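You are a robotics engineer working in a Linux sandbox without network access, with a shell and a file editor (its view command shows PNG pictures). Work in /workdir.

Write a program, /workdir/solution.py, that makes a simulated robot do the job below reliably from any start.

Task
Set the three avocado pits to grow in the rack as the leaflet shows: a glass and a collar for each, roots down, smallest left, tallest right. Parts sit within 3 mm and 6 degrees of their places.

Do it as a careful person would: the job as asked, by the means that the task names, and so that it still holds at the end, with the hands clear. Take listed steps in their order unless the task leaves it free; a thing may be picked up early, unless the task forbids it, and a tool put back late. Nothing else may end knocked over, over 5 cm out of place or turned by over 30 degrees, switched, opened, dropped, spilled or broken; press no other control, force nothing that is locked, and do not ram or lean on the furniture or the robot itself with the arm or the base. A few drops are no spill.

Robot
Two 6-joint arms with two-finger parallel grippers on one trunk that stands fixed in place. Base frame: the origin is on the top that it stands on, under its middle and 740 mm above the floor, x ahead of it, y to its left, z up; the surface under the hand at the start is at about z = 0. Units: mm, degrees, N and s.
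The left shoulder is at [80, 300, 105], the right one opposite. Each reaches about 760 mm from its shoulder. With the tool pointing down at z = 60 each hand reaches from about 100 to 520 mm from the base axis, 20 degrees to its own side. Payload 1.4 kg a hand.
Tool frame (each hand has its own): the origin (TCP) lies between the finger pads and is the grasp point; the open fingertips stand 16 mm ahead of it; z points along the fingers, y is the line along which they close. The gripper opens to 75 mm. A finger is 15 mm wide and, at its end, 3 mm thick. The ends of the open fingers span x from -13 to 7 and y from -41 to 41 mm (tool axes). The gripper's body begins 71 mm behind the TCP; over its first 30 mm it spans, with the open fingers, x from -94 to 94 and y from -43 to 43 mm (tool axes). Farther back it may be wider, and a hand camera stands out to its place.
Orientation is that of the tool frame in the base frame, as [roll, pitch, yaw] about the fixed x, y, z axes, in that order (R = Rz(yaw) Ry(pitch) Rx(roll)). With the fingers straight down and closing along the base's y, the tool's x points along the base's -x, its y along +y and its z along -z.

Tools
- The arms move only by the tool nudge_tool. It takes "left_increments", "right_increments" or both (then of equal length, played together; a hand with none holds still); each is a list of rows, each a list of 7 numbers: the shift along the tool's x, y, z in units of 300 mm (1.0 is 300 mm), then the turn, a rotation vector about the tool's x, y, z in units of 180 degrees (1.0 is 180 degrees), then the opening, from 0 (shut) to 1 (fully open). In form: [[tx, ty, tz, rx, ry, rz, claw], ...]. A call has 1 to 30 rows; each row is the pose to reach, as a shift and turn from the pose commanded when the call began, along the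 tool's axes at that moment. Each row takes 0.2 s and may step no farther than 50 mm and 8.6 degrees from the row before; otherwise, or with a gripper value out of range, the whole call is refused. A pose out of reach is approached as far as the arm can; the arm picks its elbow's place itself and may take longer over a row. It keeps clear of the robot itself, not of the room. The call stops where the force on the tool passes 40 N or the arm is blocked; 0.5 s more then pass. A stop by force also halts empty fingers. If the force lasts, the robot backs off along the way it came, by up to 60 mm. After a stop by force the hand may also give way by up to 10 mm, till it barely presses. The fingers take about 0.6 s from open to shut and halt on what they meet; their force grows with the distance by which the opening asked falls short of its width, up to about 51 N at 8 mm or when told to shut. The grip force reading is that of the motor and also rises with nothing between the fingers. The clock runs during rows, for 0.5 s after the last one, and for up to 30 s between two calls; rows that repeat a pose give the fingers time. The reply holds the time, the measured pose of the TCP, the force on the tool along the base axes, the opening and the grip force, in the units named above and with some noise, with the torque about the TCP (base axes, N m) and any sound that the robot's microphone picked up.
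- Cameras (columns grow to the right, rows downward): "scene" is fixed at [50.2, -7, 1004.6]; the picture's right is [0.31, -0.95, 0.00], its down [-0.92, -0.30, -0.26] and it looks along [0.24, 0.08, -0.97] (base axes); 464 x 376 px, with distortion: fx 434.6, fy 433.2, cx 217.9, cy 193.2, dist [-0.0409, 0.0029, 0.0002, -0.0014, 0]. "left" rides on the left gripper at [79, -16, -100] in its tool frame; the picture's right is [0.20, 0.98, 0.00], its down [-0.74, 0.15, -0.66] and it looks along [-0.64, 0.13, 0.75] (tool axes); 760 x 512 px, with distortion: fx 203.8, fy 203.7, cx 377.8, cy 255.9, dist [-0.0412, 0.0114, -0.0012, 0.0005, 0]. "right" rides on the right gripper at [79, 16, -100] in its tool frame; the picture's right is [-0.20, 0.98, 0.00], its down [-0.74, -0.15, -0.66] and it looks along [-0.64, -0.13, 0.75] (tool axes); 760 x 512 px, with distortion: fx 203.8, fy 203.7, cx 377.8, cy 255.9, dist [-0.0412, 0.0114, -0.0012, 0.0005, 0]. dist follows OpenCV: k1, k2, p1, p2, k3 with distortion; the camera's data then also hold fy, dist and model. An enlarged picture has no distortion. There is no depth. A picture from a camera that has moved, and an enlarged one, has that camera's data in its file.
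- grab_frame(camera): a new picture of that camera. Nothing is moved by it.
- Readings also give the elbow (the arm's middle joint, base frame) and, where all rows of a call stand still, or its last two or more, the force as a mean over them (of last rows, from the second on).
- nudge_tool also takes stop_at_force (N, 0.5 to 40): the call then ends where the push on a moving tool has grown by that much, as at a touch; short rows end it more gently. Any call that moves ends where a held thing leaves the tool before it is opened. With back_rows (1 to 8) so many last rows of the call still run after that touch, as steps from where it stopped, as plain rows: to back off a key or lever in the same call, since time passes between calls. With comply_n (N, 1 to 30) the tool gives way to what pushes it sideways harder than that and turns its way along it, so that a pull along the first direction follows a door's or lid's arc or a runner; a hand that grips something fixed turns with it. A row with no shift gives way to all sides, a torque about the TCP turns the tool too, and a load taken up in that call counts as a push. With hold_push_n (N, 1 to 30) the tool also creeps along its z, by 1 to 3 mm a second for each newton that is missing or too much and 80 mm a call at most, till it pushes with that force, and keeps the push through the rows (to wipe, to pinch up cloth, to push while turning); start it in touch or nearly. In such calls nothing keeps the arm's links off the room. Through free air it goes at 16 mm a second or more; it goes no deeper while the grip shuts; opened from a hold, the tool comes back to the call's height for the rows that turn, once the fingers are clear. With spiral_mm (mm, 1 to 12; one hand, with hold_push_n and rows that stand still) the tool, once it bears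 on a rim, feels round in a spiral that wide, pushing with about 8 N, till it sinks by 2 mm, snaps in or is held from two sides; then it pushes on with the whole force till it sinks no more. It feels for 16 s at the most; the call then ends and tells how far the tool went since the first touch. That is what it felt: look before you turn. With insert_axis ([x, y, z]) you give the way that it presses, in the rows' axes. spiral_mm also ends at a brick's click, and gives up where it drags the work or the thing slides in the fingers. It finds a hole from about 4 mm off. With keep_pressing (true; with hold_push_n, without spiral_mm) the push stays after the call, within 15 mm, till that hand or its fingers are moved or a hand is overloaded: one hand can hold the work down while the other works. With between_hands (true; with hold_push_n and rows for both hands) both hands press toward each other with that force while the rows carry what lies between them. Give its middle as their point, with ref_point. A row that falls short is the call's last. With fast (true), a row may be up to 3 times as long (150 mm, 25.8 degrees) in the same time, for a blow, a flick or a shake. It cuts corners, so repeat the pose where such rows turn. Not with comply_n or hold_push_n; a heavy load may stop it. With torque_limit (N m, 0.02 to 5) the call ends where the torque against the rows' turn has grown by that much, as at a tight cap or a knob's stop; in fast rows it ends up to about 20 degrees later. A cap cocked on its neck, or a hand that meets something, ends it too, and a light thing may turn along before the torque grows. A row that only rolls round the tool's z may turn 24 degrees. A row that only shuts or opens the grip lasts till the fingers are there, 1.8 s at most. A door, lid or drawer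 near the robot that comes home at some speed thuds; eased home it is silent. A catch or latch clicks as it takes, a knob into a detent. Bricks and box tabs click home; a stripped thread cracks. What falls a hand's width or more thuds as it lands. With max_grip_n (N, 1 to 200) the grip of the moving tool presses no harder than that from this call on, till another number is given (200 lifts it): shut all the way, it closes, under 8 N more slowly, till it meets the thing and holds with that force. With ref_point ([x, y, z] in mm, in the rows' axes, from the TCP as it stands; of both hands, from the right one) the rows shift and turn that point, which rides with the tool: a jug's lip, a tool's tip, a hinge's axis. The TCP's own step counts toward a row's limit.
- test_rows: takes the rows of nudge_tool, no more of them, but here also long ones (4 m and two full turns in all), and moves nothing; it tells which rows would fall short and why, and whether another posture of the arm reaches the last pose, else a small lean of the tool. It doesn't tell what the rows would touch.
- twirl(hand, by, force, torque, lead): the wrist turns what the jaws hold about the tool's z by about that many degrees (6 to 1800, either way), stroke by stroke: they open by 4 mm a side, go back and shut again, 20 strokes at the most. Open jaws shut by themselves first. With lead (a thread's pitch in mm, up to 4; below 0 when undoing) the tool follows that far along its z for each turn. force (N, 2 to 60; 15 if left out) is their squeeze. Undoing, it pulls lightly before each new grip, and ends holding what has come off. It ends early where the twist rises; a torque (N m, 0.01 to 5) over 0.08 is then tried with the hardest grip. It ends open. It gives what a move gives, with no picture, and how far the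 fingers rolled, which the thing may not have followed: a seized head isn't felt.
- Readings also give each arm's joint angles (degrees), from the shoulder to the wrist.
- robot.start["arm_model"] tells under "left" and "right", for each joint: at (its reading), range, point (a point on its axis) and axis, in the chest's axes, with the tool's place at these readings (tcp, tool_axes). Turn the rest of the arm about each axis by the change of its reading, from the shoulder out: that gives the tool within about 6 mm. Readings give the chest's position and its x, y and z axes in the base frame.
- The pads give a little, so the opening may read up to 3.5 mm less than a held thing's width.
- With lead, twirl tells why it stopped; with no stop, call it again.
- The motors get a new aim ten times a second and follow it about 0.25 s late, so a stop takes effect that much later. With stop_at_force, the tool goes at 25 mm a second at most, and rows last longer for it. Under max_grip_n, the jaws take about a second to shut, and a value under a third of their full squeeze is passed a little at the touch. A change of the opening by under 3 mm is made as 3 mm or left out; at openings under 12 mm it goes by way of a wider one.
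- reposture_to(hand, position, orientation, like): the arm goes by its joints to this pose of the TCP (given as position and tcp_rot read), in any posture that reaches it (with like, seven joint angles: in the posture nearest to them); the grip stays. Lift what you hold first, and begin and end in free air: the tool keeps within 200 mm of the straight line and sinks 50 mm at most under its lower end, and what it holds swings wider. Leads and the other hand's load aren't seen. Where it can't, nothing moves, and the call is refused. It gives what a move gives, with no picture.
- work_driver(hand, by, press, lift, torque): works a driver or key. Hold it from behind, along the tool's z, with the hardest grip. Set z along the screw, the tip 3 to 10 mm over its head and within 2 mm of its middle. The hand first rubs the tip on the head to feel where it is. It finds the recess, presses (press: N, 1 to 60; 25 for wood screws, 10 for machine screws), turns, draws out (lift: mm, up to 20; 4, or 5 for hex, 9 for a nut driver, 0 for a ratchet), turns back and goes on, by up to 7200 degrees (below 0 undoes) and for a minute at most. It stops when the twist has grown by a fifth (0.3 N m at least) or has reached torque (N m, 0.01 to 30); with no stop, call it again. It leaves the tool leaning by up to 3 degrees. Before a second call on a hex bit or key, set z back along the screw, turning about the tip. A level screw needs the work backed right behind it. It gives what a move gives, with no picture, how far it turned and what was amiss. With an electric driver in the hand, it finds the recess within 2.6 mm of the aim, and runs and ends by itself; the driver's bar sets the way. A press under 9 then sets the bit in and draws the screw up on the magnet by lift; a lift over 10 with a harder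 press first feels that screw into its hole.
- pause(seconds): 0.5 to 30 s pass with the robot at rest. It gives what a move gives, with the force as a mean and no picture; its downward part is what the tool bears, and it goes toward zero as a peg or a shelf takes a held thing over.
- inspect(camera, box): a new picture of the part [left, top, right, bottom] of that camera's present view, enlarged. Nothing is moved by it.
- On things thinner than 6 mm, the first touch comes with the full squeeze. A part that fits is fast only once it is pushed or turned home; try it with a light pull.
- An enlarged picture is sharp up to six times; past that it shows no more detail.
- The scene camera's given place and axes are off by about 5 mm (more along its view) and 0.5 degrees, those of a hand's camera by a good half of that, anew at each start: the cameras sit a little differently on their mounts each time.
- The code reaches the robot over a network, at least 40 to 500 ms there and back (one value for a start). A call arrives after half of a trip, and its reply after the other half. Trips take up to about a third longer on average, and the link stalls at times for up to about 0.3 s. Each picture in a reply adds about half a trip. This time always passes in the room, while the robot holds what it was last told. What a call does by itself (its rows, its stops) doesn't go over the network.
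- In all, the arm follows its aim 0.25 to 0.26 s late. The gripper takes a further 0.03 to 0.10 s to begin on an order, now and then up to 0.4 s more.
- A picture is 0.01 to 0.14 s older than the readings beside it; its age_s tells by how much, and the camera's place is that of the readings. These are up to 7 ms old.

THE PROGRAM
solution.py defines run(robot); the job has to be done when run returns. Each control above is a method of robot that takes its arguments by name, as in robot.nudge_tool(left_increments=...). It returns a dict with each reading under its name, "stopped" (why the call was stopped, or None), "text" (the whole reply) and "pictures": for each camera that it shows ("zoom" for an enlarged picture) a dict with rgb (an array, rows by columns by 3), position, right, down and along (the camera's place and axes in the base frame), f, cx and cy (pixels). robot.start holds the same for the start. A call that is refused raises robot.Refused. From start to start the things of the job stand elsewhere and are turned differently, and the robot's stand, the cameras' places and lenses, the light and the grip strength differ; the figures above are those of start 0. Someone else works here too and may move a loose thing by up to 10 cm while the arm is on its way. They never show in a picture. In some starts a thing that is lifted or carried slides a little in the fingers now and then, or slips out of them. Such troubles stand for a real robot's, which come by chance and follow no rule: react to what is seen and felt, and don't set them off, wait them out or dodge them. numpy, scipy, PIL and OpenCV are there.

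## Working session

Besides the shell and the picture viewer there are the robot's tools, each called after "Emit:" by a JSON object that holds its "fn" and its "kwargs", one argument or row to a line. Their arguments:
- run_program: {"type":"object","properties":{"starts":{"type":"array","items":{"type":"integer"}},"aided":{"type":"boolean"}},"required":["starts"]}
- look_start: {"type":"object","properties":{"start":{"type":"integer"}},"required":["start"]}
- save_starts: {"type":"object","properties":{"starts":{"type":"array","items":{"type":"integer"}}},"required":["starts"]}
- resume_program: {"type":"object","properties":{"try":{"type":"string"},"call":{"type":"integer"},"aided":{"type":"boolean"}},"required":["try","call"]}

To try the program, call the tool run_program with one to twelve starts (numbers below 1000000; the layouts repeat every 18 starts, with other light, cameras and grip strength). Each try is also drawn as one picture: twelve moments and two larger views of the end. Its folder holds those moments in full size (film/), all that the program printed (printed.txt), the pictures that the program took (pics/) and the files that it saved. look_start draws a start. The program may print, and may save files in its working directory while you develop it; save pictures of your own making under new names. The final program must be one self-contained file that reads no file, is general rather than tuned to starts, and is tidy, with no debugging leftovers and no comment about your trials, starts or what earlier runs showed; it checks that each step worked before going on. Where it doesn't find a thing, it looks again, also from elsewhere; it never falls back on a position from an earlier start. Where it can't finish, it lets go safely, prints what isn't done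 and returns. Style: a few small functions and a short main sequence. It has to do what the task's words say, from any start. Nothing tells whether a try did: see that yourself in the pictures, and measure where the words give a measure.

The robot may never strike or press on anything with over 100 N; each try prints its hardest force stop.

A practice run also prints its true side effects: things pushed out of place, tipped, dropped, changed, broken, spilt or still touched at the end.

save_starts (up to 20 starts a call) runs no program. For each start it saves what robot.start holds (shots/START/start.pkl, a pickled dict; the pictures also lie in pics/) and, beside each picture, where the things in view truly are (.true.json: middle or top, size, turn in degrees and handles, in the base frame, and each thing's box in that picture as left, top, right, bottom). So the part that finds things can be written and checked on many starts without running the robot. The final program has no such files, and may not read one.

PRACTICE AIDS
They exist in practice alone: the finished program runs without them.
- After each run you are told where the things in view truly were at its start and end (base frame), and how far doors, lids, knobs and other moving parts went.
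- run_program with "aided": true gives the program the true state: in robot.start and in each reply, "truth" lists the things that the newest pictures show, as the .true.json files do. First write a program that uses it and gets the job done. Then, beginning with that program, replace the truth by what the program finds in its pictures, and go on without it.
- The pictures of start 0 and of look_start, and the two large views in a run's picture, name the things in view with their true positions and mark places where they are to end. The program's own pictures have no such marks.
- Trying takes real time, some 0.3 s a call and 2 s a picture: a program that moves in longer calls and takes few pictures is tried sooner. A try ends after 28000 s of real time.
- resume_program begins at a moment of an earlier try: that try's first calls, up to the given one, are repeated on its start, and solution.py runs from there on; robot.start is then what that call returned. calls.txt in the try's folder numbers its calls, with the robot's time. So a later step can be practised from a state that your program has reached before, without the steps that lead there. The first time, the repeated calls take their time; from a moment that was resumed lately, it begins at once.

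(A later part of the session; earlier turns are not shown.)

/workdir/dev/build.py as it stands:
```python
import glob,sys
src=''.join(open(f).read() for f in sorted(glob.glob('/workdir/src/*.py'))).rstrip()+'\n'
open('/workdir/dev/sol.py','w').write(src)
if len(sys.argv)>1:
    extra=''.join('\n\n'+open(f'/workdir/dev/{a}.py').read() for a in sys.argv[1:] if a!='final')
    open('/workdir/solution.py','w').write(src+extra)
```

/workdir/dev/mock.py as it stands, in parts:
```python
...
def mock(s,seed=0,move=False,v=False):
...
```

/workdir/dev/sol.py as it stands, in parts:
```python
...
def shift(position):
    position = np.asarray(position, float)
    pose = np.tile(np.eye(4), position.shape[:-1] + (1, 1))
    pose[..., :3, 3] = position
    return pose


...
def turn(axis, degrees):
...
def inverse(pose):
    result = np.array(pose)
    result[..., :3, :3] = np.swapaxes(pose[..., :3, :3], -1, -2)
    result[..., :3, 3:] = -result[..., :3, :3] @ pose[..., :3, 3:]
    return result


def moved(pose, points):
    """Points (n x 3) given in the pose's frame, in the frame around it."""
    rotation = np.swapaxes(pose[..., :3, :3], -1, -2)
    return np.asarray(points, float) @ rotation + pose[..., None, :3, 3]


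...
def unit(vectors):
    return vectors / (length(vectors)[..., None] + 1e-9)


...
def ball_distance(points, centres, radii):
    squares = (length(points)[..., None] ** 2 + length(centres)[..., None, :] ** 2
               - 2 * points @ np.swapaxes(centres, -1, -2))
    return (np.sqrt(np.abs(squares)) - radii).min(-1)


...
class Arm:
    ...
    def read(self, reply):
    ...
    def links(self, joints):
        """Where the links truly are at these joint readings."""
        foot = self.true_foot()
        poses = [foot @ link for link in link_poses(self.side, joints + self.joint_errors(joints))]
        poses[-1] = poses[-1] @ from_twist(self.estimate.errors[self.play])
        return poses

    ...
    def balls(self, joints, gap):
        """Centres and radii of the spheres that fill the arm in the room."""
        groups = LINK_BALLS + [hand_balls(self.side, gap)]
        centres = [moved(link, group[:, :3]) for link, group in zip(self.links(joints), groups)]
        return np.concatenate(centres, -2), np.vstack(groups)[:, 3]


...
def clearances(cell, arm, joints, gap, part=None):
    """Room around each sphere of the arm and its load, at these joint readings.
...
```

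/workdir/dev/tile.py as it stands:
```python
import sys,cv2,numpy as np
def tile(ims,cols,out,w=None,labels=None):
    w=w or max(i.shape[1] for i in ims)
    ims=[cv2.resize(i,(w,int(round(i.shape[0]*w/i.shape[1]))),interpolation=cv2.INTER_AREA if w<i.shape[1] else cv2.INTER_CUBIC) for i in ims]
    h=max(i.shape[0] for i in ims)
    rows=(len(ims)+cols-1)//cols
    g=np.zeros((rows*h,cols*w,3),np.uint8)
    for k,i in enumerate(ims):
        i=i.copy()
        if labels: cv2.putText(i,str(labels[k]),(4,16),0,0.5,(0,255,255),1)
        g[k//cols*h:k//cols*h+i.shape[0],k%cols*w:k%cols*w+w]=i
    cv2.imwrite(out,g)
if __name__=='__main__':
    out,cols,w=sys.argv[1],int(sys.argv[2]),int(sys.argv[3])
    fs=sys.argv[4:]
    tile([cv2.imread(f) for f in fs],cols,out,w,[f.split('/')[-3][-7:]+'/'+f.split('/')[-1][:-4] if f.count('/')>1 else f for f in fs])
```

```bash
cd /workdir; cat src/30_arm.py dev/hooks.py dev/pc.py dev/ed.py dev/mm.sh; cat runs/051_start30027/printed.txt; ls dev/rp.py; head -30 dev/rp.py
```

```text
# ------------------------------------------------------------------ the estimate

class Estimate:
    """A Kalman filter on small errors, to which arms and things add blocks."""

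    def __init__(self):
        self.errors, self.covariance = np.zeros(0), np.zeros((0, 0))

    def add(self, spread):
        block = np.arange(len(spread)) + len(self.errors)
        self.errors = np.pad(self.errors, (0, len(spread)))
        self.covariance = np.pad(self.covariance, (0, len(spread)))
        self.reset(block, spread)
        return block

    def reset(self, block, spread, kept=0.0):
        """Forget these errors, or all but the kept share of them."""
        self.errors[block] *= kept
        self.covariance[block] *= kept
        self.covariance[:, block] *= kept
        self.loosen(block, np.sqrt(1 - kept ** 2) * np.array(spread))

    def loosen(self, block, spread):
        self.covariance[block, block] += np.square(spread)

    def jacobian(self, pose_function, block):
        """How the pose that the function gives depends on these errors."""
        here, probes = pose_function(), []
        for index in block:
            self.errors[index] += 0.01
            probes.append(pose_function())
            self.errors[index] -= 0.01
        result = np.zeros((6, len(self.errors)))
        result[:, block] = twist_between(here, np.array(probes)).T / 0.01
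        return result

    def spread_of(self, jacobian):
        return jacobian @ self.covariance @ jacobian.T

    def surprise(self, jacobian, offset, noise):
        return offset @ np.linalg.solve(self.spread_of(jacobian) + noise, offset)

    def update(self, pose_function, block, measured, noise):
        """Take in a measurement of the pose that the function gives."""
        before = self.errors
        for _ in range(2):
            jacobian = self.jacobian(pose_function, block)
            offset = twist_between(pose_function(), measured) + jacobian @ (self.errors - before)
            linked = jacobian @ self.covariance
            gain = np.linalg.solve(self.spread_of(jacobian) + noise, linked).T
            self.errors = before + gain @ offset
        self.covariance -= gain @ linked
        self.covariance = (self.covariance + self.covariance.T) / 2


def spread(distance, angle):
    return np.repeat([distance, angle], 3).astype(float)


def level_spread(distance, angle):
    """The spread of a pose that is free only along the table."""
    return np.array([distance, distance, 0, 0, 0, angle], float)


class Thing:
    """Something rigid that stands in the room, or rides on an arm or a thing."""

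    def __init__(self, estimate, name, shape=None):
        self.estimate, self.name, self.shape = estimate, name, shape
        self.block = estimate.add(spread(0, 0))
        self.local = self.carrier = self.last_seen = None
        self.freedom = spread(0, 0)

    @property
    def known(self):
        return self.local is not None and getattr(self.carrier, "known", True)

    def put(self, pose, freedom, carrier=None):
        """Start afresh from this pose; freedom is how far off it may be."""
        self.local = inverse(carrier.pose()) @ pose if carrier else pose
        self.carrier, self.freedom = carrier, freedom
        self.estimate.reset(self.block, freedom)

    def forget(self):
        self.last_seen = self.pose()[:3, 3] * (1, 1, 0)
        self.local = self.carrier = None

    def pose(self):
        origin = shift(self.local[:3, 3])
        error = from_twist(self.estimate.errors[self.block])
        local = origin @ error @ inverse(origin) @ self.local
        return self.carrier.pose() @ local if self.carrier else local

    def blocks(self):
        return np.r_[self.block, self.carrier.blocks()] if self.carrier else self.block

    def distance(self, points):
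        return self.shape.distance(moved(inverse(self.pose()), points))


# --------------------------------------------------------------------- the arms

JOINT_LOW = np.array([-100, -88, 30, -88, 8, -118])
JOINT_HIGH = np.array([120, 118, 172, 88, 172, 118])
UPPER_ARM, FOREARM, WRIST = 264, (-60, 0, 245), 74
WRIST_TO_TOOL = np.array([44, 0, 166.3])
FINGERTIP, FULL_GAP = (7, 0, 16), 75


def link_poses(side, joints):
    """Poses of the six links of an ideal arm on its base; the last is the tool."""
    q = np.moveaxis(joints, -1, 0)
    return list(accumulate([
        turn(Z, -side * q[0]),
        slide(X, 20) @ turn(Y, q[1]),
        slide(Z, UPPER_ARM) @ turn(Y, q[2]),
        shift(FOREARM) @ turn(Y, q[3]),
        slide(Z, WRIST) @ turn(X, side * (90 - q[4])),
        turn(Z, -side * q[5]) @ shift(WRIST_TO_TOOL)], np.matmul))


def joints_for(side, tool):
    """Joint angles of an ideal arm for a tool pose on its base; nan out of reach."""
    x, y, z = np.moveaxis(moved(tool, [-WRIST_TO_TOOL])[..., 0, :], -1, 0)
    swing = np.arctan2(y, x)
    axes = turn(Z, -np.degrees(swing)) @ tool
    pitch = np.arctan2(axes[..., X, Z], axes[..., Z, Z]) % (2 * np.pi)
    yaw = np.arcsin(np.clip(axes[..., Y, Z], -1, 1))
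    roll = np.arctan2(axes[..., Y, X], axes[..., Y, Y])
    out, up = np.hypot(x, y) - 20 - WRIST * np.sin(pitch), z - WRIST * np.cos(pitch)
    forearm = length(np.array(FOREARM))
    cosine = (out ** 2 + up ** 2 - UPPER_ARM ** 2 - forearm ** 2) / (2 * UPPER_ARM * forearm)
    bend = np.arccos(np.where(np.abs(cosine) < 1, cosine, np.nan))
    shoulder = np.arctan2(out, up) - np.arctan2(forearm * np.sin(bend),
                                                UPPER_ARM + forearm * np.cos(bend))
    elbow = bend - np.arctan2(FOREARM[X], FOREARM[Z])
    return np.degrees(np.stack([-side * swing, shoulder, elbow, pitch - shoulder - elbow,
                                np.pi / 2 + side * yaw, -side * roll], -1))


def gravity_torques(joints):
    """Roughly what the arm's own weight asks of each joint, in N m."""
    q = np.radians(np.moveaxis(joints, -1, 0))
    pitch = q[1] + q[2] + q[3]
    wrist = (1 + 0.5 * np.sin(q[4])) * np.sin(pitch) - 0.2 * np.cos(pitch)
    elbow = wrist + 5 * np.sin(q[1] + q[2] - 0.24)
    return np.stack([0 * wrist, elbow + 8 * np.sin(q[1]), elbow, wrist,
                     -0.5 * np.cos(pitch) * np.cos(q[4]), 0 * wrist], -1)


def joint_margin(joints):
    """Degrees to a joint limit, or till the wrist is over the shoulder; negative beyond."""
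    margin = np.minimum(joints - JOINT_LOW, JOINT_HIGH - joints).min(-1)
    wrist_ahead = link_poses(0, joints)[4][..., X, 3]
    return np.nan_to_num(np.minimum(margin, (wrist_ahead - 50) / 3), nan=-99)


def hand_balls(side, gap):
    """Spheres that fill the fingers, the gripper and its camera, in the tool frame."""
    sections = [(14.5, -7, 1.6, 3), (9, -12, 2.2, 3), (2, -18, 3.2, 3), (-7, -24, 4.5, 3),
                (-18, -33, 6.5, 3), (-32, -50, 8.5, 4), (-52, -99, 12.5, 5)]
    balls = [ball_row((7.5 - size, sign * (gap / 2 + size), z),
                      (back + size, sign * (gap / 2 + size), z), size, count)
             for (z, back, size, count), sign in product(sections, (-1, 1))]
    balls += [ball_row((x, -34, -68), (x, 34, -68), 12, 4) for x in (-4, -44, -84)]
    balls += [ball_row((-44, 0, -100), (-44, 0, -168), 31, 3),
              ball_row((0, -3 * side, -117), (54, -12 * side, -109), 6, 5),
              [(-82, 0, -92, 19), (81, -16 * side, -103, 19)]]
    return np.vstack(balls)


LINK_BALLS = [
    ball_row((0, 0, -60), (10, 0, 0), 48, 2),
    ball_row((0, 0, 70), (0, 0, 210), 38, 4),
    np.vstack([[(-15, 0, 5, 58), (-64, -24, 42, 34), (-64, 24, 42, 34)],
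               ball_row((-60, 0, 90), (-60, 0, 245), 36, 6)]),
    ball_row((-62, 0, 15), (-62, 0, 72), 36, 2),
    np.zeros((0, 4))]


class Arm:
    """One arm: its readings, and the errors found in them."""

    PLAY = spread(0.45, 0.15)

    def __init__(self, estimate, name, start):
        self.estimate, self.name = estimate, name
        self.side = 1 if name == "left" else -1
        self.foot = shift(np.add(start["chest position"], (60, 300 * self.side, 0)))
        self.foot_errors = estimate.add(spread(3, 0.6))
        self.offsets = estimate.add([1, 1, 1, 2, 1.5, 2])
        self.sag = estimate.add([0, 0.08, 0.1, 0.5, 0.5, 0])
        self.gains = estimate.add([0.003] * 6)
        self.play = estimate.add(self.PLAY)
        self.held, self.gap = None, FULL_GAP
        self.joints = np.zeros(6)
        self.read(start)
        self.camera = Camera(estimate, name, start, self)

    def read(self, reply):
        reading = shift(reply[self.name + "_position"])
        angles = reply[self.name + "_tcp_rot"]
        reading[:3, :3] = Rotation.from_euler("xyz", angles, degrees=True).as_matrix()
        joints = joints_for(self.side, inverse(self.foot) @ reading)
        kept = np.exp(-length(joints - self.joints) / 40)
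        self.estimate.reset(self.play, self.PLAY, kept)
        if self.held:
            self.estimate.loosen(self.held.block, np.sqrt(1 - kept) * spread(0.5, 1.5))
        self.reading, self.joints = reading, joints
        self.felt_gap = reply[self.name + "_finger_gap"]
        self.force = np.array(reply[self.name + "_contact_force"])

    def reading_at(self, joints):
        return self.foot @ link_poses(self.side, joints)[-1]

    def joint_errors(self, joints):
        errors = self.estimate.errors
        return (errors[self.offsets] + errors[self.sag] * gravity_torques(joints)
                + errors[self.gains] * joints)

    def true_foot(self):
        return self.foot @ from_twist(self.estimate.errors[self.foot_errors])

    def links(self, joints):
        """Where the links truly are at these joint readings."""
        foot = self.true_foot()
        poses = [foot @ link for link in link_poses(self.side, joints + self.joint_errors(joints))]
        poses[-1] = poses[-1] @ from_twist(self.estimate.errors[self.play])
        return poses

    def solve(self, tool):
        """The joint readings at which the tool truly has this pose."""
        play = from_twist(self.estimate.errors[self.play])
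        ideal = joints_for(self.side, inverse(self.true_foot()) @ tool @ inverse(play))
        return ideal - self.joint_errors(ideal - self.joint_errors(ideal))

    def pose(self):
        return self.links(self.joints)[-1]

    def blocks(self):
        return np.r_[self.foot_errors, self.offsets, self.sag, self.gains, self.play]

    def balls(self, joints, gap):
        """Centres and radii of the spheres that fill the arm in the room."""
        groups = LINK_BALLS + [hand_balls(self.side, gap)]
        centres = [moved(link, group[:, :3]) for link, group in zip(self.links(joints), groups)]
        return np.concatenate(centres, -2), np.vstack(groups)[:, 3]


# ---- development hooks
import pickle as _pk, time as _time, os as _os, traceback as _tb, sys as _sys
np.set_printoptions(precision=1, suppress=True, linewidth=170)
_LOG = open('log.txt', 'w'); _N = [0]; _TRUTH = {}; _T0 = _time.time(); _CELL = []; _SIM = [0]
_os.makedirs('ov', exist_ok=True); _os.makedirs('st', exist_ok=True)
def log(*a): print('%4.0f/%3.0f/%4.0f' % (_time.time() - _T0, _time.process_time(), _SIM[0]), *a, file=_LOG, flush=True)
def _state(cell):
    names = {id(t): i for i, t in enumerate(_all(cell) + cell.arms)}
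    return dict(e=cell.estimate.errors.copy(), c=cell.estimate.covariance.astype(np.float32), extent=cell.extent, placed={k: cell.parts.index(p) for k, p in cell.placed.items()}, heading=cell.heading,
                things=[(t.local, t.freedom, names.get(id(t.carrier))) for t in _all(cell)],
                arms=[(a.reading, a.joints, a.felt_gap, a.gap, names.get(id(a.held))) for a in cell.arms])
def _all(cell): return [cell.scene, cell.arms[0].camera, cell.arms[1].camera, cell.rack, cell.leaflet] + cell.parts
class _Robot:
    def __init__(s, r):
        s.r = r; s.start = r.start; s.Refused = r.Refused; s.truth = r.start.get('truth')
        _pk.dump(r.start, open('st/start.pkl', 'wb'))
    def __getattr__(s, name):
        def call(**kw):
            reply = getattr(s.r, name)(**kw); _N[0] += 1
            if reply.get('time_s'): _SIM[0] = reply['time_s']
            if reply.get('pictures'):
                s.truth = reply.get('truth')
                data = dict(list(reply['pictures'].values())[0]); data.pop('rgb')
                _pk.dump(dict(state=_state(_CELL[0]), data=data, cam=kw['camera'], truth=s.truth), open('st/%03d.pkl' % _N[0], 'wb'))
            else:
                odd = {k: v for k, v in reply.items() if v is not None and 'joints allow' not in k and not k.startswith(('left_', 'right_', 'chest', 'text', 'time_s', 'pictures', 'truth'))}
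                if odd: log('   #%d' % _N[0], odd)
            return reply
        return call
_Cell = Cell
def Cell(robot):
    _CELL.append(_Cell(_Robot(robot))); return _CELL[0]
_send = send
def send(cell, arm, readings, **o):
    r = _send(cell, arm, readings, **o)
    log('  #%d' % _N[0], arm.name[0], _sys._getframe(2).f_code.co_name, len(readings), 'at', arm.pose()[:3, 3], 'err', (arm.reading - readings[-1])[:3, 3], 'F', arm.force, 'gap', arm.felt_gap, o or '')
    return r
_fit = fit_outline; _FITS = []
def fit_outline(picture, shape, pose, prior, hidden):
    f = _fit(picture, shape, pose, prior, hidden); _FITS.append((f, pose, hidden)); return f
_observe = observe
def truth_of(cell, thing):
    c = moved(thing.pose(), [(0, 0, {'glass': 45, 'collar': 12, 'rack': 41, 'split pit': -9.1, 'budding pit': -6.1, 'leafy pit': 11.2}[thing.name])])[0]
    ts = [t for t in cell.robot.truth or [] if thing.name.split()[0] in t['name']]
    if not ts: return ''
    t = min(ts, key=lambda t: length(t['centre'] - c))
    return 'est-true %s tilt %.1f/%s' % (c - t['centre'], tilt(thing.pose()), t['tilt'])
def observe(cell, picture, thing):
    if not picture: return None
    _FITS.clear(); share = _observe(cell, picture, thing)
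    f, pose, hidden = max(_FITS, key=lambda t: t[0].share)
    log('   #%d' % _N[0], picture.camera.name[0], thing.name + (str(cell.parts.index(thing)) if thing in cell.parts else ''), 'share', ['%.2f' % t[0].share for t in _FITS], 'n', f.count, 'off', f.offset, truth_of(cell, thing))
    if not hasattr(picture, 'ov'): picture.ov = np.clip(picture.rgb, 0, 255).astype(np.uint8)[..., ::-1].copy(); picture.n = _N[0]
    if f.count:
        pose = pose @ from_twist(f.offset); e = visible_edges(thing.shape, pose, picture, hidden)
        for p in picture.project(moved(pose, e.points)): cv2.circle(picture.ov, tuple(np.rint(p).astype(int)), 1, (255, 0, 0) if share else (0, 0, 255), -1)
    cv2.imwrite('ov/%03d_%s.jpg' % (picture.n, picture.camera.name[0]), picture.ov)
    return share
def _sb(s, *a):
    Exception.__init__(s, *a); log('SETBACK #%d' % _N[0], *a); _pk.dump(dict(state=_state(_CELL[0])), open('st/%03d_setback.pkl' % _N[0], 'wb'))
Setback.__init__ = _sb
_lettering = lettering
def lettering(cell, picture, side):
    r = _lettering(cell, picture, side); log('LETTER #%d' % _N[0], side, '%.2f' % r); return r
_identify = identify; _evidence = evidence_for; _EV = []
def evidence_for(*a): _EV.append(_evidence(*a)); return _EV[-1]
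def identify(cell, things, poses, carrier=None):
    _EV.clear(); _identify(cell, things, poses, carrier); got = [t for t in things if t.known]
    ev = np.reshape(_EV, (len({t.name for t in things}), len(poses), -1)).sum(-1).max(1)
    log('IDENT #%d' % _N[0], poses[0][:2, 3], len(poses), ev.round(), got[0].name + ' tilt %.0f' % tilt(got[0].pose()) if got else 'rejected ' + things[0].name)
_do_step = do_step
def do_step(cell, step):
    P = cell.rack.pose(); log('STEP #%d' % _N[0], step, 'rack', P[:2, 3], round(np.degrees(np.arctan2(P[1, 0], P[0, 0])), 1)); _do_step(cell, step)
_pick = pick
def pick(cell, arm, part, grip):
    log('PICK #%d' % _N[0], arm.name, part.name, 'lean %.0f' % np.degrees(np.arctan2(-grip[2, 0], -grip[2, 2])), part.pose()[:3, 3]); _pick(cell, arm, part, grip)
_meet = plan_meeting
def plan_meeting(cell, giver, place):
    q, grip = _meet(cell, giver, place); log('MEET #%d' % _N[0], giver.name, q, 'lean %.0f' % (180 - tilt(grip))); return q, grip
_sits = sits_in_place
def sits_in_place(cell, part, step):
    r = _sits(cell, part, step)
    if part.known: e = inverse(cell.place(step)) @ part.pose(); log('CHECK #%d' % _N[0], part.name, r, e[:3, 3], truth_of(cell, part) or 'tilt %.1f' % tilt(e))
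    return r
_run = run
def run(robot):
    try: _run(robot)
    except Exception: log('CRASH', _tb.format_exc())
    if robot.start.get('truth') is not None:
        ts = {}
        for c in ('scene', 'left', 'right'): ts.update({(t['name'], tuple(t['centre'])): t for t in robot.grab_frame(camera=c)['truth']})
        log('END', [(t['name'][:5], t['tilt']) for t in ts.values() if t['centre'][2] > 60 and 'leaflet' not in t['name']])
"""pc.py RUN call call ... : tile the pictures that these calls took (works without hooks)"""
import sys,glob,os,cv2
from tile import tile
def pics(run):
    d='/workdir/runs/'+run
    calls=[l.split() for l in open(d+'/calls.txt') if l[0].isdigit()]
    pc=[c for c in calls if c[3] in('inspect','grab_frame')]
    fs=sorted((f for f in glob.glob(d+'/pics/*.png') if not os.path.basename(f).startswith('000')),key=lambda f:int(os.path.basename(f).split('_')[0]))
    if len(fs)!=len(pc): print('count',len(fs),len(pc))
    return {int(c[0]):(f,c[1]) for c,f in zip(pc,fs)}
if __name__=='__main__':
    ims=[];L=[]
    for a in sys.argv[1:]:
        if '_' in a: P=pics(a);continue
        ns=range(int(a.split('-')[0]),int(a.split('-')[-1])+1)
        for n in ns:
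            if n in P: ims.append(cv2.imread(P[n][0]));L.append('%d %ss %s'%(n,P[n][1],os.path.basename(P[n][0])))
    tile(ims,min(3,len(ims)),'/workdir/view/a.png',w=480,labels=L)
def sub(f,a,b):
    import glob
    f=glob.glob('/workdir/src/%s*'%f)[0] if f[0].isdigit() else '/workdir/'+f
    s=open(f).read(); assert s.count(a)==1,(f,a,s.count(a)); open(f,'w').write(s.replace(a,b))
cd /workdir/dev; python3 build.py; export OMP_NUM_THREADS=1 OPENBLAS_NUM_THREADS=1
python3 mock.py "list($1)[::2]" $2 $3 $4 > /tmp/m1 2>&1 & python3 mock.py "list($1)[1::2]" $2 $3 $4 > /tmp/m2 2>&1; wait; sort -n /tmp/m1 /tmp/m2
Setback: the left arm fell short: stopped in row 1 (left hand): the held thing left the tool; the commanded pose is now the measured one.
Setback: the right arm fell short: stopped in row 10 (right hand): the held thing left the tool; the commanded pose is now the measured one.
Setback: the leafy pit and the collar don't show as expected.
Setback: the leafy pit and the collar don't show as expected.
Setback: the leafy pit and the collar don't show as expected.
Setback: the leafy pit and the collar don't show as expected.
Setback: the leafy pit and the collar don't show as expected.
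Setback: the leafy pit and the collar don't show as expected.
All parts are in place.
dev/rp.py
"""Load recorded pictures and states of a run."""
import pickle,glob,os,sys,json
import sol
from sol import *
from tile import tile
np.set_printoptions(precision=2,suppress=True,linewidth=170)
def allof(cell): return [cell.scene, cell.arms[0].camera, cell.arms[1].camera, cell.rack, cell.leaflet] + cell.parts
class Run:
    def __init__(s,d):
        s.d='/workdir/runs/'+d;s.start=pickle.load(open(s.d+'/st/start.pkl','rb'));s.cell=Cell(s)
        s.ns=sorted(int(os.path.basename(f)[:-4]) for f in glob.glob(s.d+'/st/*[0-9].pkl'))
        s.files=dict(zip(s.ns,sorted(glob.glob(s.d+'/pics/*.png'),key=lambda f:int(os.path.basename(f).split('_')[0]))[len(glob.glob(s.d+'/pics/000_*.png')) or 1:]))
    def rec(s,n): return pickle.load(open(s.d+'/st/%s.pkl'%(n if isinstance(n,str) else '%03d'%n),'rb'))
    def restore(s,n):
        r=s.rec(n);st=r['state'];c=s.cell;A=allof(c)+c.arms
        if len(st['e'])==len(c.estimate.errors): c.estimate.errors,c.estimate.covariance=st['e'],st['c'].astype(float)
        if 'extent' in st: c.extent=st['extent']
        if 'heading' in st: c.heading,c.placed=st['heading'],{k:c.parts[i] for k,i in st['placed'].items()}
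        for t,(l,f,k) in zip(A,st['things']): t.local,t.freedom,t.carrier=l,f,None if k is None else A[k]
        for p in c.parts[6:]:
            if p.local is not None and int(s.d.split('/')[-1][:3])<18: p.local=p.local@slide(Z,-3.5)
        for a,v in zip(c.arms,st['arms']): a.reading,a.joints,a.felt_gap,a.gap=v[:4];a.held=None if v[4] is None else A[v[4]]
        return r
    def picture(s,n):
        r=s.rec(n);d=dict(r['data']);d['rgb']=cv2.imread(s.files[n])[...,::-1]
        return Picture(d,[c for c in allof(s.cell) if c.name==r['cam']][0])
```

```bash
cd /workdir/dev; python3 pc.py 051_start30027 572-581
```

```text
(no output)
```

View /workdir/view/a.png

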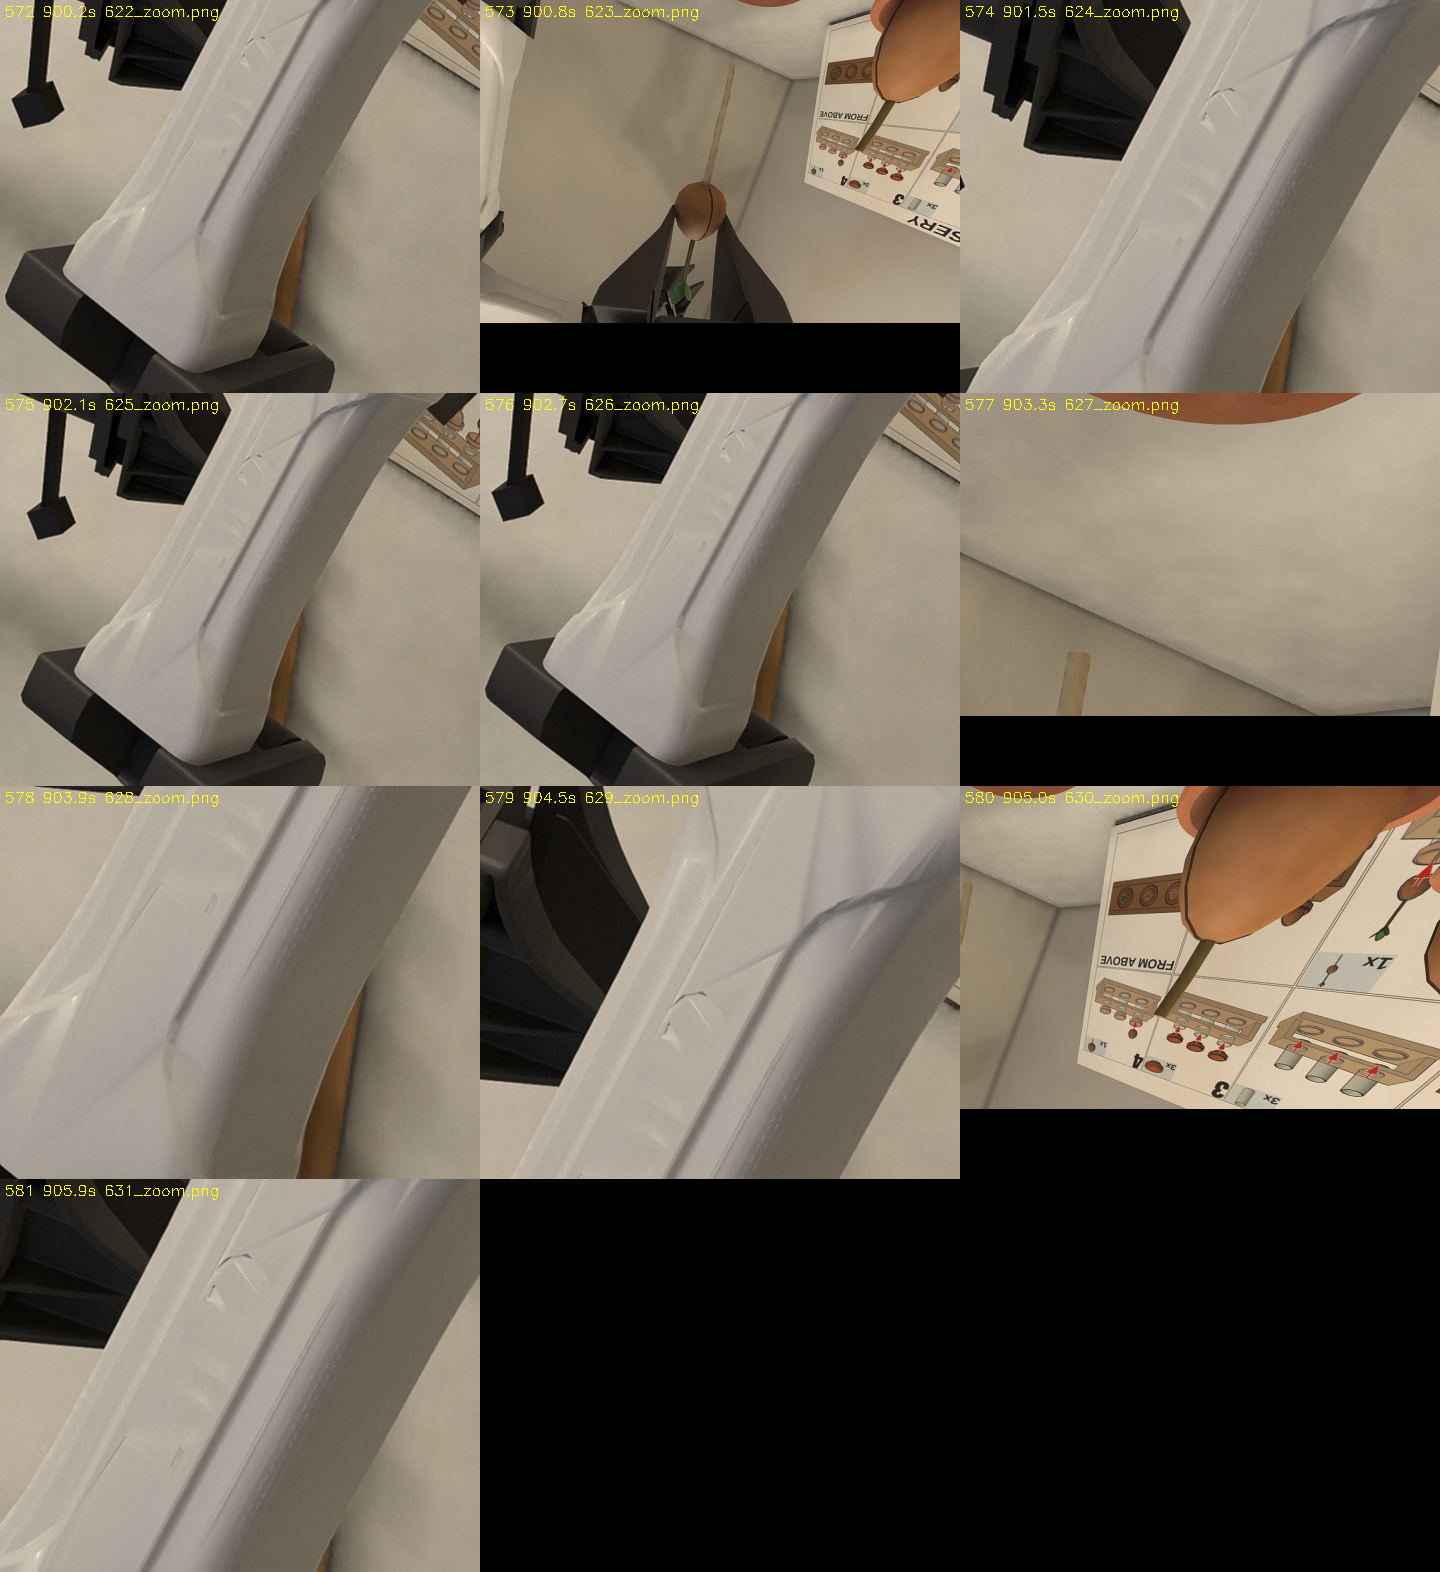

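```bash
cd /workdir; sed -n '560,590p' runs/051_start30027/calls.txt | cut -c1-200; cat dev/mock.py; ls runs/051_start30027 | head
```

```text
560 880.2 s inspect
561 880.8 s inspect
562 882.8 s nudge_tool
563 883.1 s inspect
564 884.9 s nudge_tool
565 886.2 s nudge_tool
566 887.4 s nudge_tool
567 890.5 s nudge_tool
568 892.6 s nudge_tool
569 893.0 s inspect
570 893.6 s inspect
571 899.8 s nudge_tool
572 900.2 s inspect
573 900.8 s inspect
574 901.5 s inspect
575 902.1 s inspect
576 902.7 s inspect
577 903.3 s inspect
578 903.9 s inspect
579 904.5 s inspect
580 905.0 s inspect
581 905.9 s inspect
582 912.4 s nudge_tool
583 912.7 s inspect
584 913.4 s inspect
585 919.8 s nudge_tool
586 921.9 s nudge_tool
587 924.0 s nudge_tool
588 925.6 s nudge_tool
589 927.3 s nudge_tool
590 931.6 s nudge_tool
"""Kinematic mock with oracle vision: mock.py LAYOUTS [move] [v]"""
import sys,pickle,json,time,os,glob,io,contextlib
import sol,warnings;warnings.simplefilter("ignore",UserWarning)
from sol import *
np.set_printoptions(precision=0,suppress=True,linewidth=170)
def truth(s,rng):
    ts={(t['name'],tuple(t['centre'])):t for f in glob.glob(f'/workdir/shots/{s}/pics/*.true.json') for t in json.load(open(f))['things']}.values()
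    W=[]
    for t in ts:
        n,c=t['name'],t['centre']
        if 'rack' in n: W.append(['rack',shift(c[:2]+[0])@turn(Z,t['yaw'])])
        elif n=='pit nursery leaflet': W.append(['leaflet',shift(c[:2]+[0])@turn(Z,t['yaw'])@slide(Y,-76)])
        elif n=='tall glass' or n=='pit collar': W.append([n.split()[1],shift(c[:2]+[0])])
        elif 'avoc' in n:
            k=n.split()[0];W.append([k+' pit',shift(c[:2]+[17.7])@turn(Z,rng.uniform(-125,-55))@turn(Y,90)@slide(Z,dict(leafy=-11.2,budding=6.1,split=9.1)[k])])
    rack=[w[1] for w in W if w[0]=='rack'][0]
    for n,k in [('leaflet',1),('glass',3),('collar',3),('split pit',1),('budding pit',1),('leafy pit',1)]:
        while sum(w[0]==n for w in W)<k:
            if n=='leaflet': W.append([n,shift([520,rack[1,3]+50,0])@turn(Z,-90)]);continue
            p=np.array([rng.uniform(130,420),rack[1,3]+rng.uniform(150,300)*(-1 if 'pit' in n else 1),17.7*('pit' in n)])
            if min(length(w[1][:3,3]-p) for w in W)>90 and rack_distance(moved(inverse(rack),[p]))[0]>50: W.append([n,shift(p)@(turn(Z,-90)@turn(Y,90) if 'pit' in n else np.eye(4))])
    return W
def mock(s,seed=0,move=False,v=False):
    rng=np.random.default_rng(seed*18+s);W=truth(s,rng);st=pickle.load(open(f'/workdir/shots/{s}/start.pkl','rb'));C=[];ev=[]
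    shapes={k.name:k.shape for k in kinds_in_order()};shapes.update(rack=rack_shape(),leaflet=leaflet_shape())
    if move:
        for w in W:
            for _ in range(100*(w[0] not in('leaflet','rack'))):
                a=rng.uniform(0,6.3);P=shift(rng.uniform(40,100)*np.array([np.cos(a),np.sin(a),0]))@w[1];P[:3,:3]=turn(Z,rng.uniform(-40,40))[:3,:3]@P[:3,:3]
                if 'fall' in sys.argv and rng.random()<.6:
                    F=[f for f in shapes[w[0]].falls if round(tilt(f))==rng.choice(dict(glass=[90,90,90,180],collar=[180,180,180,155,90]).get(w[0],[110]))] or shapes[w[0]].rests
                    t=rng.choice(dict(glass=[90,90,90,180],collar=[180,180,180,155,90,55]).get(w[0],[110,70]));F=[f for f in shapes[w[0]].falls if round(tilt(f))==t]
                    P=shift(P[:3,3]*(1,1,0))@F[rng.integers(len(F))]
                b=shapes[w[0]].balls;c=moved(P,b[:,:3])
                if all((shapes[o[0]].distance(moved(inverse(o[1]),c))-b[:,3]).min()>22 for o in W if o is not w) and P[0,3]>110 and min(length(P[:2,3]-(60,y)) for y in(300,-300))>130: w[1]=P;break
    class R:
        start=st;n=0;pics=0;rows=0;Refused=ValueError;r={k:v for k,v in st.items() if k.startswith(('left','right'))};worst=(99,)
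        def nudge_tool(s,**k):
            R.n+=1;h='left' if 'left_increments' in k else 'right';rows=np.array(k[h+'_increments']);assert len(rows)<=30;R.rows+=len(rows);arm=C[0].arms[h=='right']
            T=shift(s.r[h+'_position']);T[:3,:3]=Rotation.from_euler('xyz',s.r[h+'_tcp_rot'],degrees=True).as_matrix()
            P=from_twist(np.vstack([np.zeros(6),rows[:,:6]*spread(300,180)]));d=twist_between(P[:-1],P[1:]);assert length(d[:,:3]).max()<50 and length(d[:,3:]).max()<8.6
            q=joints_for(arm.side,inverse(arm.foot)@T@P)
            if R.n>2 and joint_margin(q).min()<-1.5: ev.append('LIMIT%.0f'%joint_margin(q).min())
            if all(p.known for p in C[0].parts):
                near=min(C[0].parts,key=lambda p:p.distance((T@P)[:,:3,3]).min());cs,rs=arm.balls(q,max(arm.gap,arm.felt_gap));o=C[0].other(arm)
                room=np.min([cs[...,Z],ball_distance(cs,*o.balls(o.joints,75))]+[t.distance(cs) for t in C[0].things(near)],0)-rs
                R.worst=min(R.worst,(round(room[:,2:].min()),sys._getframe(4).f_code.co_name,len(C[0].placed)))
            T=T@P[-1];s.r[h+'_position']=T[:3,3];s.r[h+'_tcp_rot']=Rotation.from_matrix(T[:3,:3]).as_euler('xyz',degrees=True)
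            if rows[-1,6]: s.r[h+'_finger_gap']=rows[-1,6]*75
            elif 'max_grip_n' in k: s.r[h+'_finger_gap']-=14
            return dict(s.r,stopped=None)
        def grab_frame(s,camera): R.pics+=1;return st
        def inspect(s,camera,box): R.pics+=1;return {'pictures':{'zoom':st['pictures'][camera]}}
    def observe(cell,pic,th):
        if not pic: return None
        n=len(visible_edges(th.shape,inverse(pic.pose)@th.pose(),pic,hidden_in(cell,pic.camera,th)).points)
        if v: print('   ',pic.camera.name[0],th.name,n,'d %.0f'%length((pic.pose-th.pose())[:3,3]),file=sys.stderr)
        if n>=25: cell.estimate.reset(th.block,spread(.3,.5))
        return True if n>=25 else None
    def find(cell,pictures,colour):
        for th in [t for t in cell.lost() if t.shape.colour==colour]+[cell.leaflet]:
            for w in W:
                if not th.known and w[0]==th.name and not any(length((t.pose()-w[1])[:3,3])<5 for t in cell.things()) and len(w)==2:
                    th.put(w[1],ON_TABLE)
                    if th is not cell.leaflet: cell.extent=np.maximum(cell.extent,(outline_points(th)@BEARINGS.T).max(0))
    def mk(r): C.append(Cell(r));return C[0]
    def pk(cell,arm,part,grip):
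        ev.append('%s%s%.0f'%(arm.name[0].upper(),part.name[0],np.degrees(np.arctan2(-grip[2,0],-grip[2,2]))));w=min(W,key=lambda w:length((w[1]-part.pose())[:3,3]));pick(cell,arm,part,grip);w.append(1)
    def ps(cell,k): p=plan_step(cell,k);ev.append('%.0f:'%p.cost);return p
    sol.plan_step=ps
    def gf(cell,arm,*a):
        n=R.n;go_and_face(cell,arm,*a)
        if n==R.n: ev.append('STAY'+arm.name[0])
    sol.go_and_face=gf
    def pd(*a): put_down(*a);ev.append('DOWN')
    def ho(*a): t=time.time();hand_over(*a);ev.append('HAND%.0fs'%(time.time()-t))
    sol.hand_over=ho
    def sb(s,*a): Exception.__init__(s,*a);ev.append('<%s>'%a[0])
    Setback.__init__=sb
    sol.observe,sol.find,sol.Cell,sol.pick,sol.put_down=observe,find,mk,pk,pd
    sol.likely_poses=lambda c,p,sh:[[c.leaflet.pose()]];sol.lettering=lambda c,p,side:bool(lettering(c,p,side))*(2 if side<0 else -1.2)
    t=time.time()
    with contextlib.redirect_stdout(io.StringIO()): run(R())
    ev2=[e for i,e in enumerate(ev) if e[0] not in '<S' or e not in ev[:i]]
    if 'q' not in sys.argv or len(C[0].placed)<9 or R.worst[0]<-2 or any(e[0] in '<' or 'LIM' in e for e in ev): print(s+18*seed,'OK' if len(C[0].placed)==9 else 'FAIL%d'%len(C[0].placed),'%dc %dp %dr %.0fs'%(R.n,R.pics,R.rows,time.time()-t),*R.worst,__import__('re').sub(r'\d+: .[gc]\d+ (?=\d)','',' '.join(ev2)).replace(': ',':'),flush=True)
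    return C[0]
if __name__=='__main__':
    for s in eval(sys.argv[1]): mock(s%18,s//18,'move' in sys.argv,'v' in sys.argv)
calls.txt
film
film.png
pics
printed.txt
solution.py
```

```bash
cd /workdir/dev; python3 build.py; cat > w2.py <<'EOF'
import mock,sol,sys
from mock import *
_truth=mock.truth
def mk(p,yaw):
    def truth(s,rng):
        W=_truth(s,rng)
        for w in W:
            if w[0]=='leafy pit': w[1]=shift(list(p)+[17.7])@turn(Z,yaw)@turn(Y,90)
        return W
    return truth
print([(w[0],w[1][:2,3]) for w in _truth(3,np.random.default_rng(0))])
for p,yaw in eval(sys.argv[1]):
    mock.truth=mk(p,yaw); print(p,yaw); mock.mock(3)
EOF
sed -i 's/^import mock,sol,sys/import mock as M,sol,sys/; s/_truth=mock.truth/_truth=M.truth/; s/mock.truth=mk(p,yaw); print(p,yaw); mock.mock(3)/M.truth=mk(p,yaw); print(p,yaw); M.mock(3)/' w2.py
export OMP_NUM_THREADS=1 OPENBLAS_NUM_THREADS=1
python3 w2.py "[((150,60),y) for y in (0,90)]" & python3 w2.py "[((150,60),y) for y in (180,270)]"; wait
```

```text
[('rack', array([ 281., -113.])), ('glass', array([313., 103.])), ('collar', array([123.,  45.])), ('glass', array([445.,  63.])), ('collar', array([131., 157.])), ('glass', array([381.,  34.])), ('collar', array([456., 161.])), ('split pit', array([ 362., -341.])), ('budding pit', array([ 253., -329.])), ('leafy pit', array([ 461., -318.])), ('leaflet', array([520., -63.]))]
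(150, 60) 0
3 OK 150c 255p 1230r 37s -3 bring_part 6 STAYr 30:Rs90 42:Rb-90 DOWN 26:Rb75 24:Ll82
[('rack', array([ 281., -113.])), ('glass', array([313., 103.])), ('collar', array([123.,  45.])), ('glass', array([445.,  63.])), ('collar', array([131., 157.])), ('glass', array([381.,  34.])), ('collar', array([456., 161.])), ('split pit', array([ 362., -341.])), ('budding pit', array([ 253., -329.])), ('leafy pit', array([ 461., -318.])), ('leaflet', array([520., -63.]))]
(150, 60) 180
3 OK 165c 274p 1406r 39s -3 bring_part 6 STAYr 30:Rs90 40:Rb-75 DOWN 23:Rb75 29:Ll90 <the leafy pit and the collar don't show as expected> DOWN 24:Ll82
(150, 60) 270
3 OK 151c 253p 1292r 37s -3 bring_part 6 STAYr 30:Rs90 39:Rb-90 DOWN 23:Rb75 27:Ll82
(150, 60) 90
3 OK 163c 271p 1404r 51s -3 bring_part 6 STAYr 30:Rs90 40:Rb-90 DOWN 24:Rb75 43:Ll-75 DOWN 23:Ll75
```

```bash
cd /workdir/dev; ls ../runs/051_start30027/film; python3 - <<'EOF'
import cv2,glob
from tile import tile
fs=sorted(glob.glob('/workdir/runs/051_start30027/film/*'))
print([(f.split('/')[-1],cv2.imread(f).shape) for f in fs if f.endswith(('png','jpg'))])
EOF
```

```text
00_0s.png
01_38s.png
02_84s.png
03_136s.png
04_222s.png
05_309s.png
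06_475s.png
07_641s.png
08_790s.png
09_976s.png
10_1139s.png
11_1334s.png
[('00_0s.png', (400, 640, 3)), ('01_38s.png', (400, 640, 3)), ('02_84s.png', (400, 640, 3)), ('03_136s.png', (400, 640, 3)), ('04_222s.png', (400, 640, 3)), ('05_309s.png', (400, 640, 3)), ('06_475s.png', (400, 640, 3)), ('07_641s.png', (400, 640, 3)), ('08_790s.png', (400, 640, 3)), ('09_976s.png', (400, 640, 3)), ('10_1139s.png', (400, 640, 3)), ('11_1334s.png', (400, 640, 3))]
```

```bash
cd /workdir/dev; cat > w3.py <<'EOF'
exec(open('w2.py').read().split("print([(w[0]")[0])
_g=go_and_face
def g(cell,arm,points,eye,keep_off=()):
    if len(keep_off) and cell.other(arm).held.is_pit:
        other=cell.other(arm)
        postures=np.vstack([arm.joints,np.random.default_rng(1).uniform((-70,-50,35,-75,30,-100),(90,60,160,80,150,100),(30000,6))])
        cams=arm.links(postures)[-1]@arm.camera.local
        aimed=unit(moved(inverse(cams),[points.mean(0)])[:,0])@(0,-0.4,0.92)>0.95
        postures=postures[aimed];R=clearances(cell,arm,postures,arm.felt_gap);room=R.min(-1)
        c,r=arm.balls(postures,arm.felt_gap)
        ap=np.array([ball_distance(c,*other.balls(j,75))-r for j in keep_off])
        print(arm.name,other.held.name,'aimed',aimed.sum(),'room>35',(room>35).sum(),'best per ball',R.max(0)[:8],'keep',np.nanmin(ap,0).max(0)[:8],'keep ok',(np.nanmin(ap,0).min(-1)>55).sum(), 'keep ok wo base',((np.nanmin(ap,0)[:,2:].min(-1)>55)&(room>35)).sum())
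    _g(cell,arm,points,eye,keep_off)
M.go_and_face=g
M.truth=mk((150,60),180);M.mock(3)
EOF
OMP_NUM_THREADS=1 python3 w3.py
```

```text
3 OK 165c 274p 1406r 40s -3 bring_part 6 STAYr 30:Rs90 40:Rb-75 DOWN 23:Rb75 29:Ll90 <the leafy pit and the collar don't show as expected> DOWN 24:Ll82
```

```bash
cd /workdir/dev; sed -i "s/&(room>35)).sum())/\&(room>35)).sum(),file=sys.stderr)/" w3.py; OMP_NUM_THREADS=1 python3 w3.py
```

```text
3 OK 165c 274p 1406r 41s -3 bring_part 6 STAYr 30:Rs90 40:Rb-75 DOWN 23:Rb75 29:Ll90 <the leafy pit and the collar don't show as expected> DOWN 24:Ll82left split pit aimed 252 room>35 113 best per ball [ 87. 134. 179. 202. 199. 230. 233. 230.] keep [395. 393. 445. 473. 506. 545. 583. 630.] keep ok 194 keep ok wo base 112
left budding pit aimed 210 room>35 86 best per ball [ 87. 134. 179. 202. 195. 215. 228. 223.] keep [396. 394. 453. 485. 519. 554. 583. 611.] keep ok 159 keep ok wo base 86
right leafy pit aimed 31 room>35 0 best per ball [ 87. 124. 158. 177. 185. 188. 233. 210.] keep [146. 126. 165. 201. 241. 281. 312. 357.] keep ok 12 keep ok wo base 0
right leafy pit aimed 31 room>35 0 best per ball [ 87. 124. 158. 177. 185. 188. 233. 210.] keep [148. 129. 167. 203. 243. 283. 314. 358.] keep ok 8 keep ok wo base 0
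```

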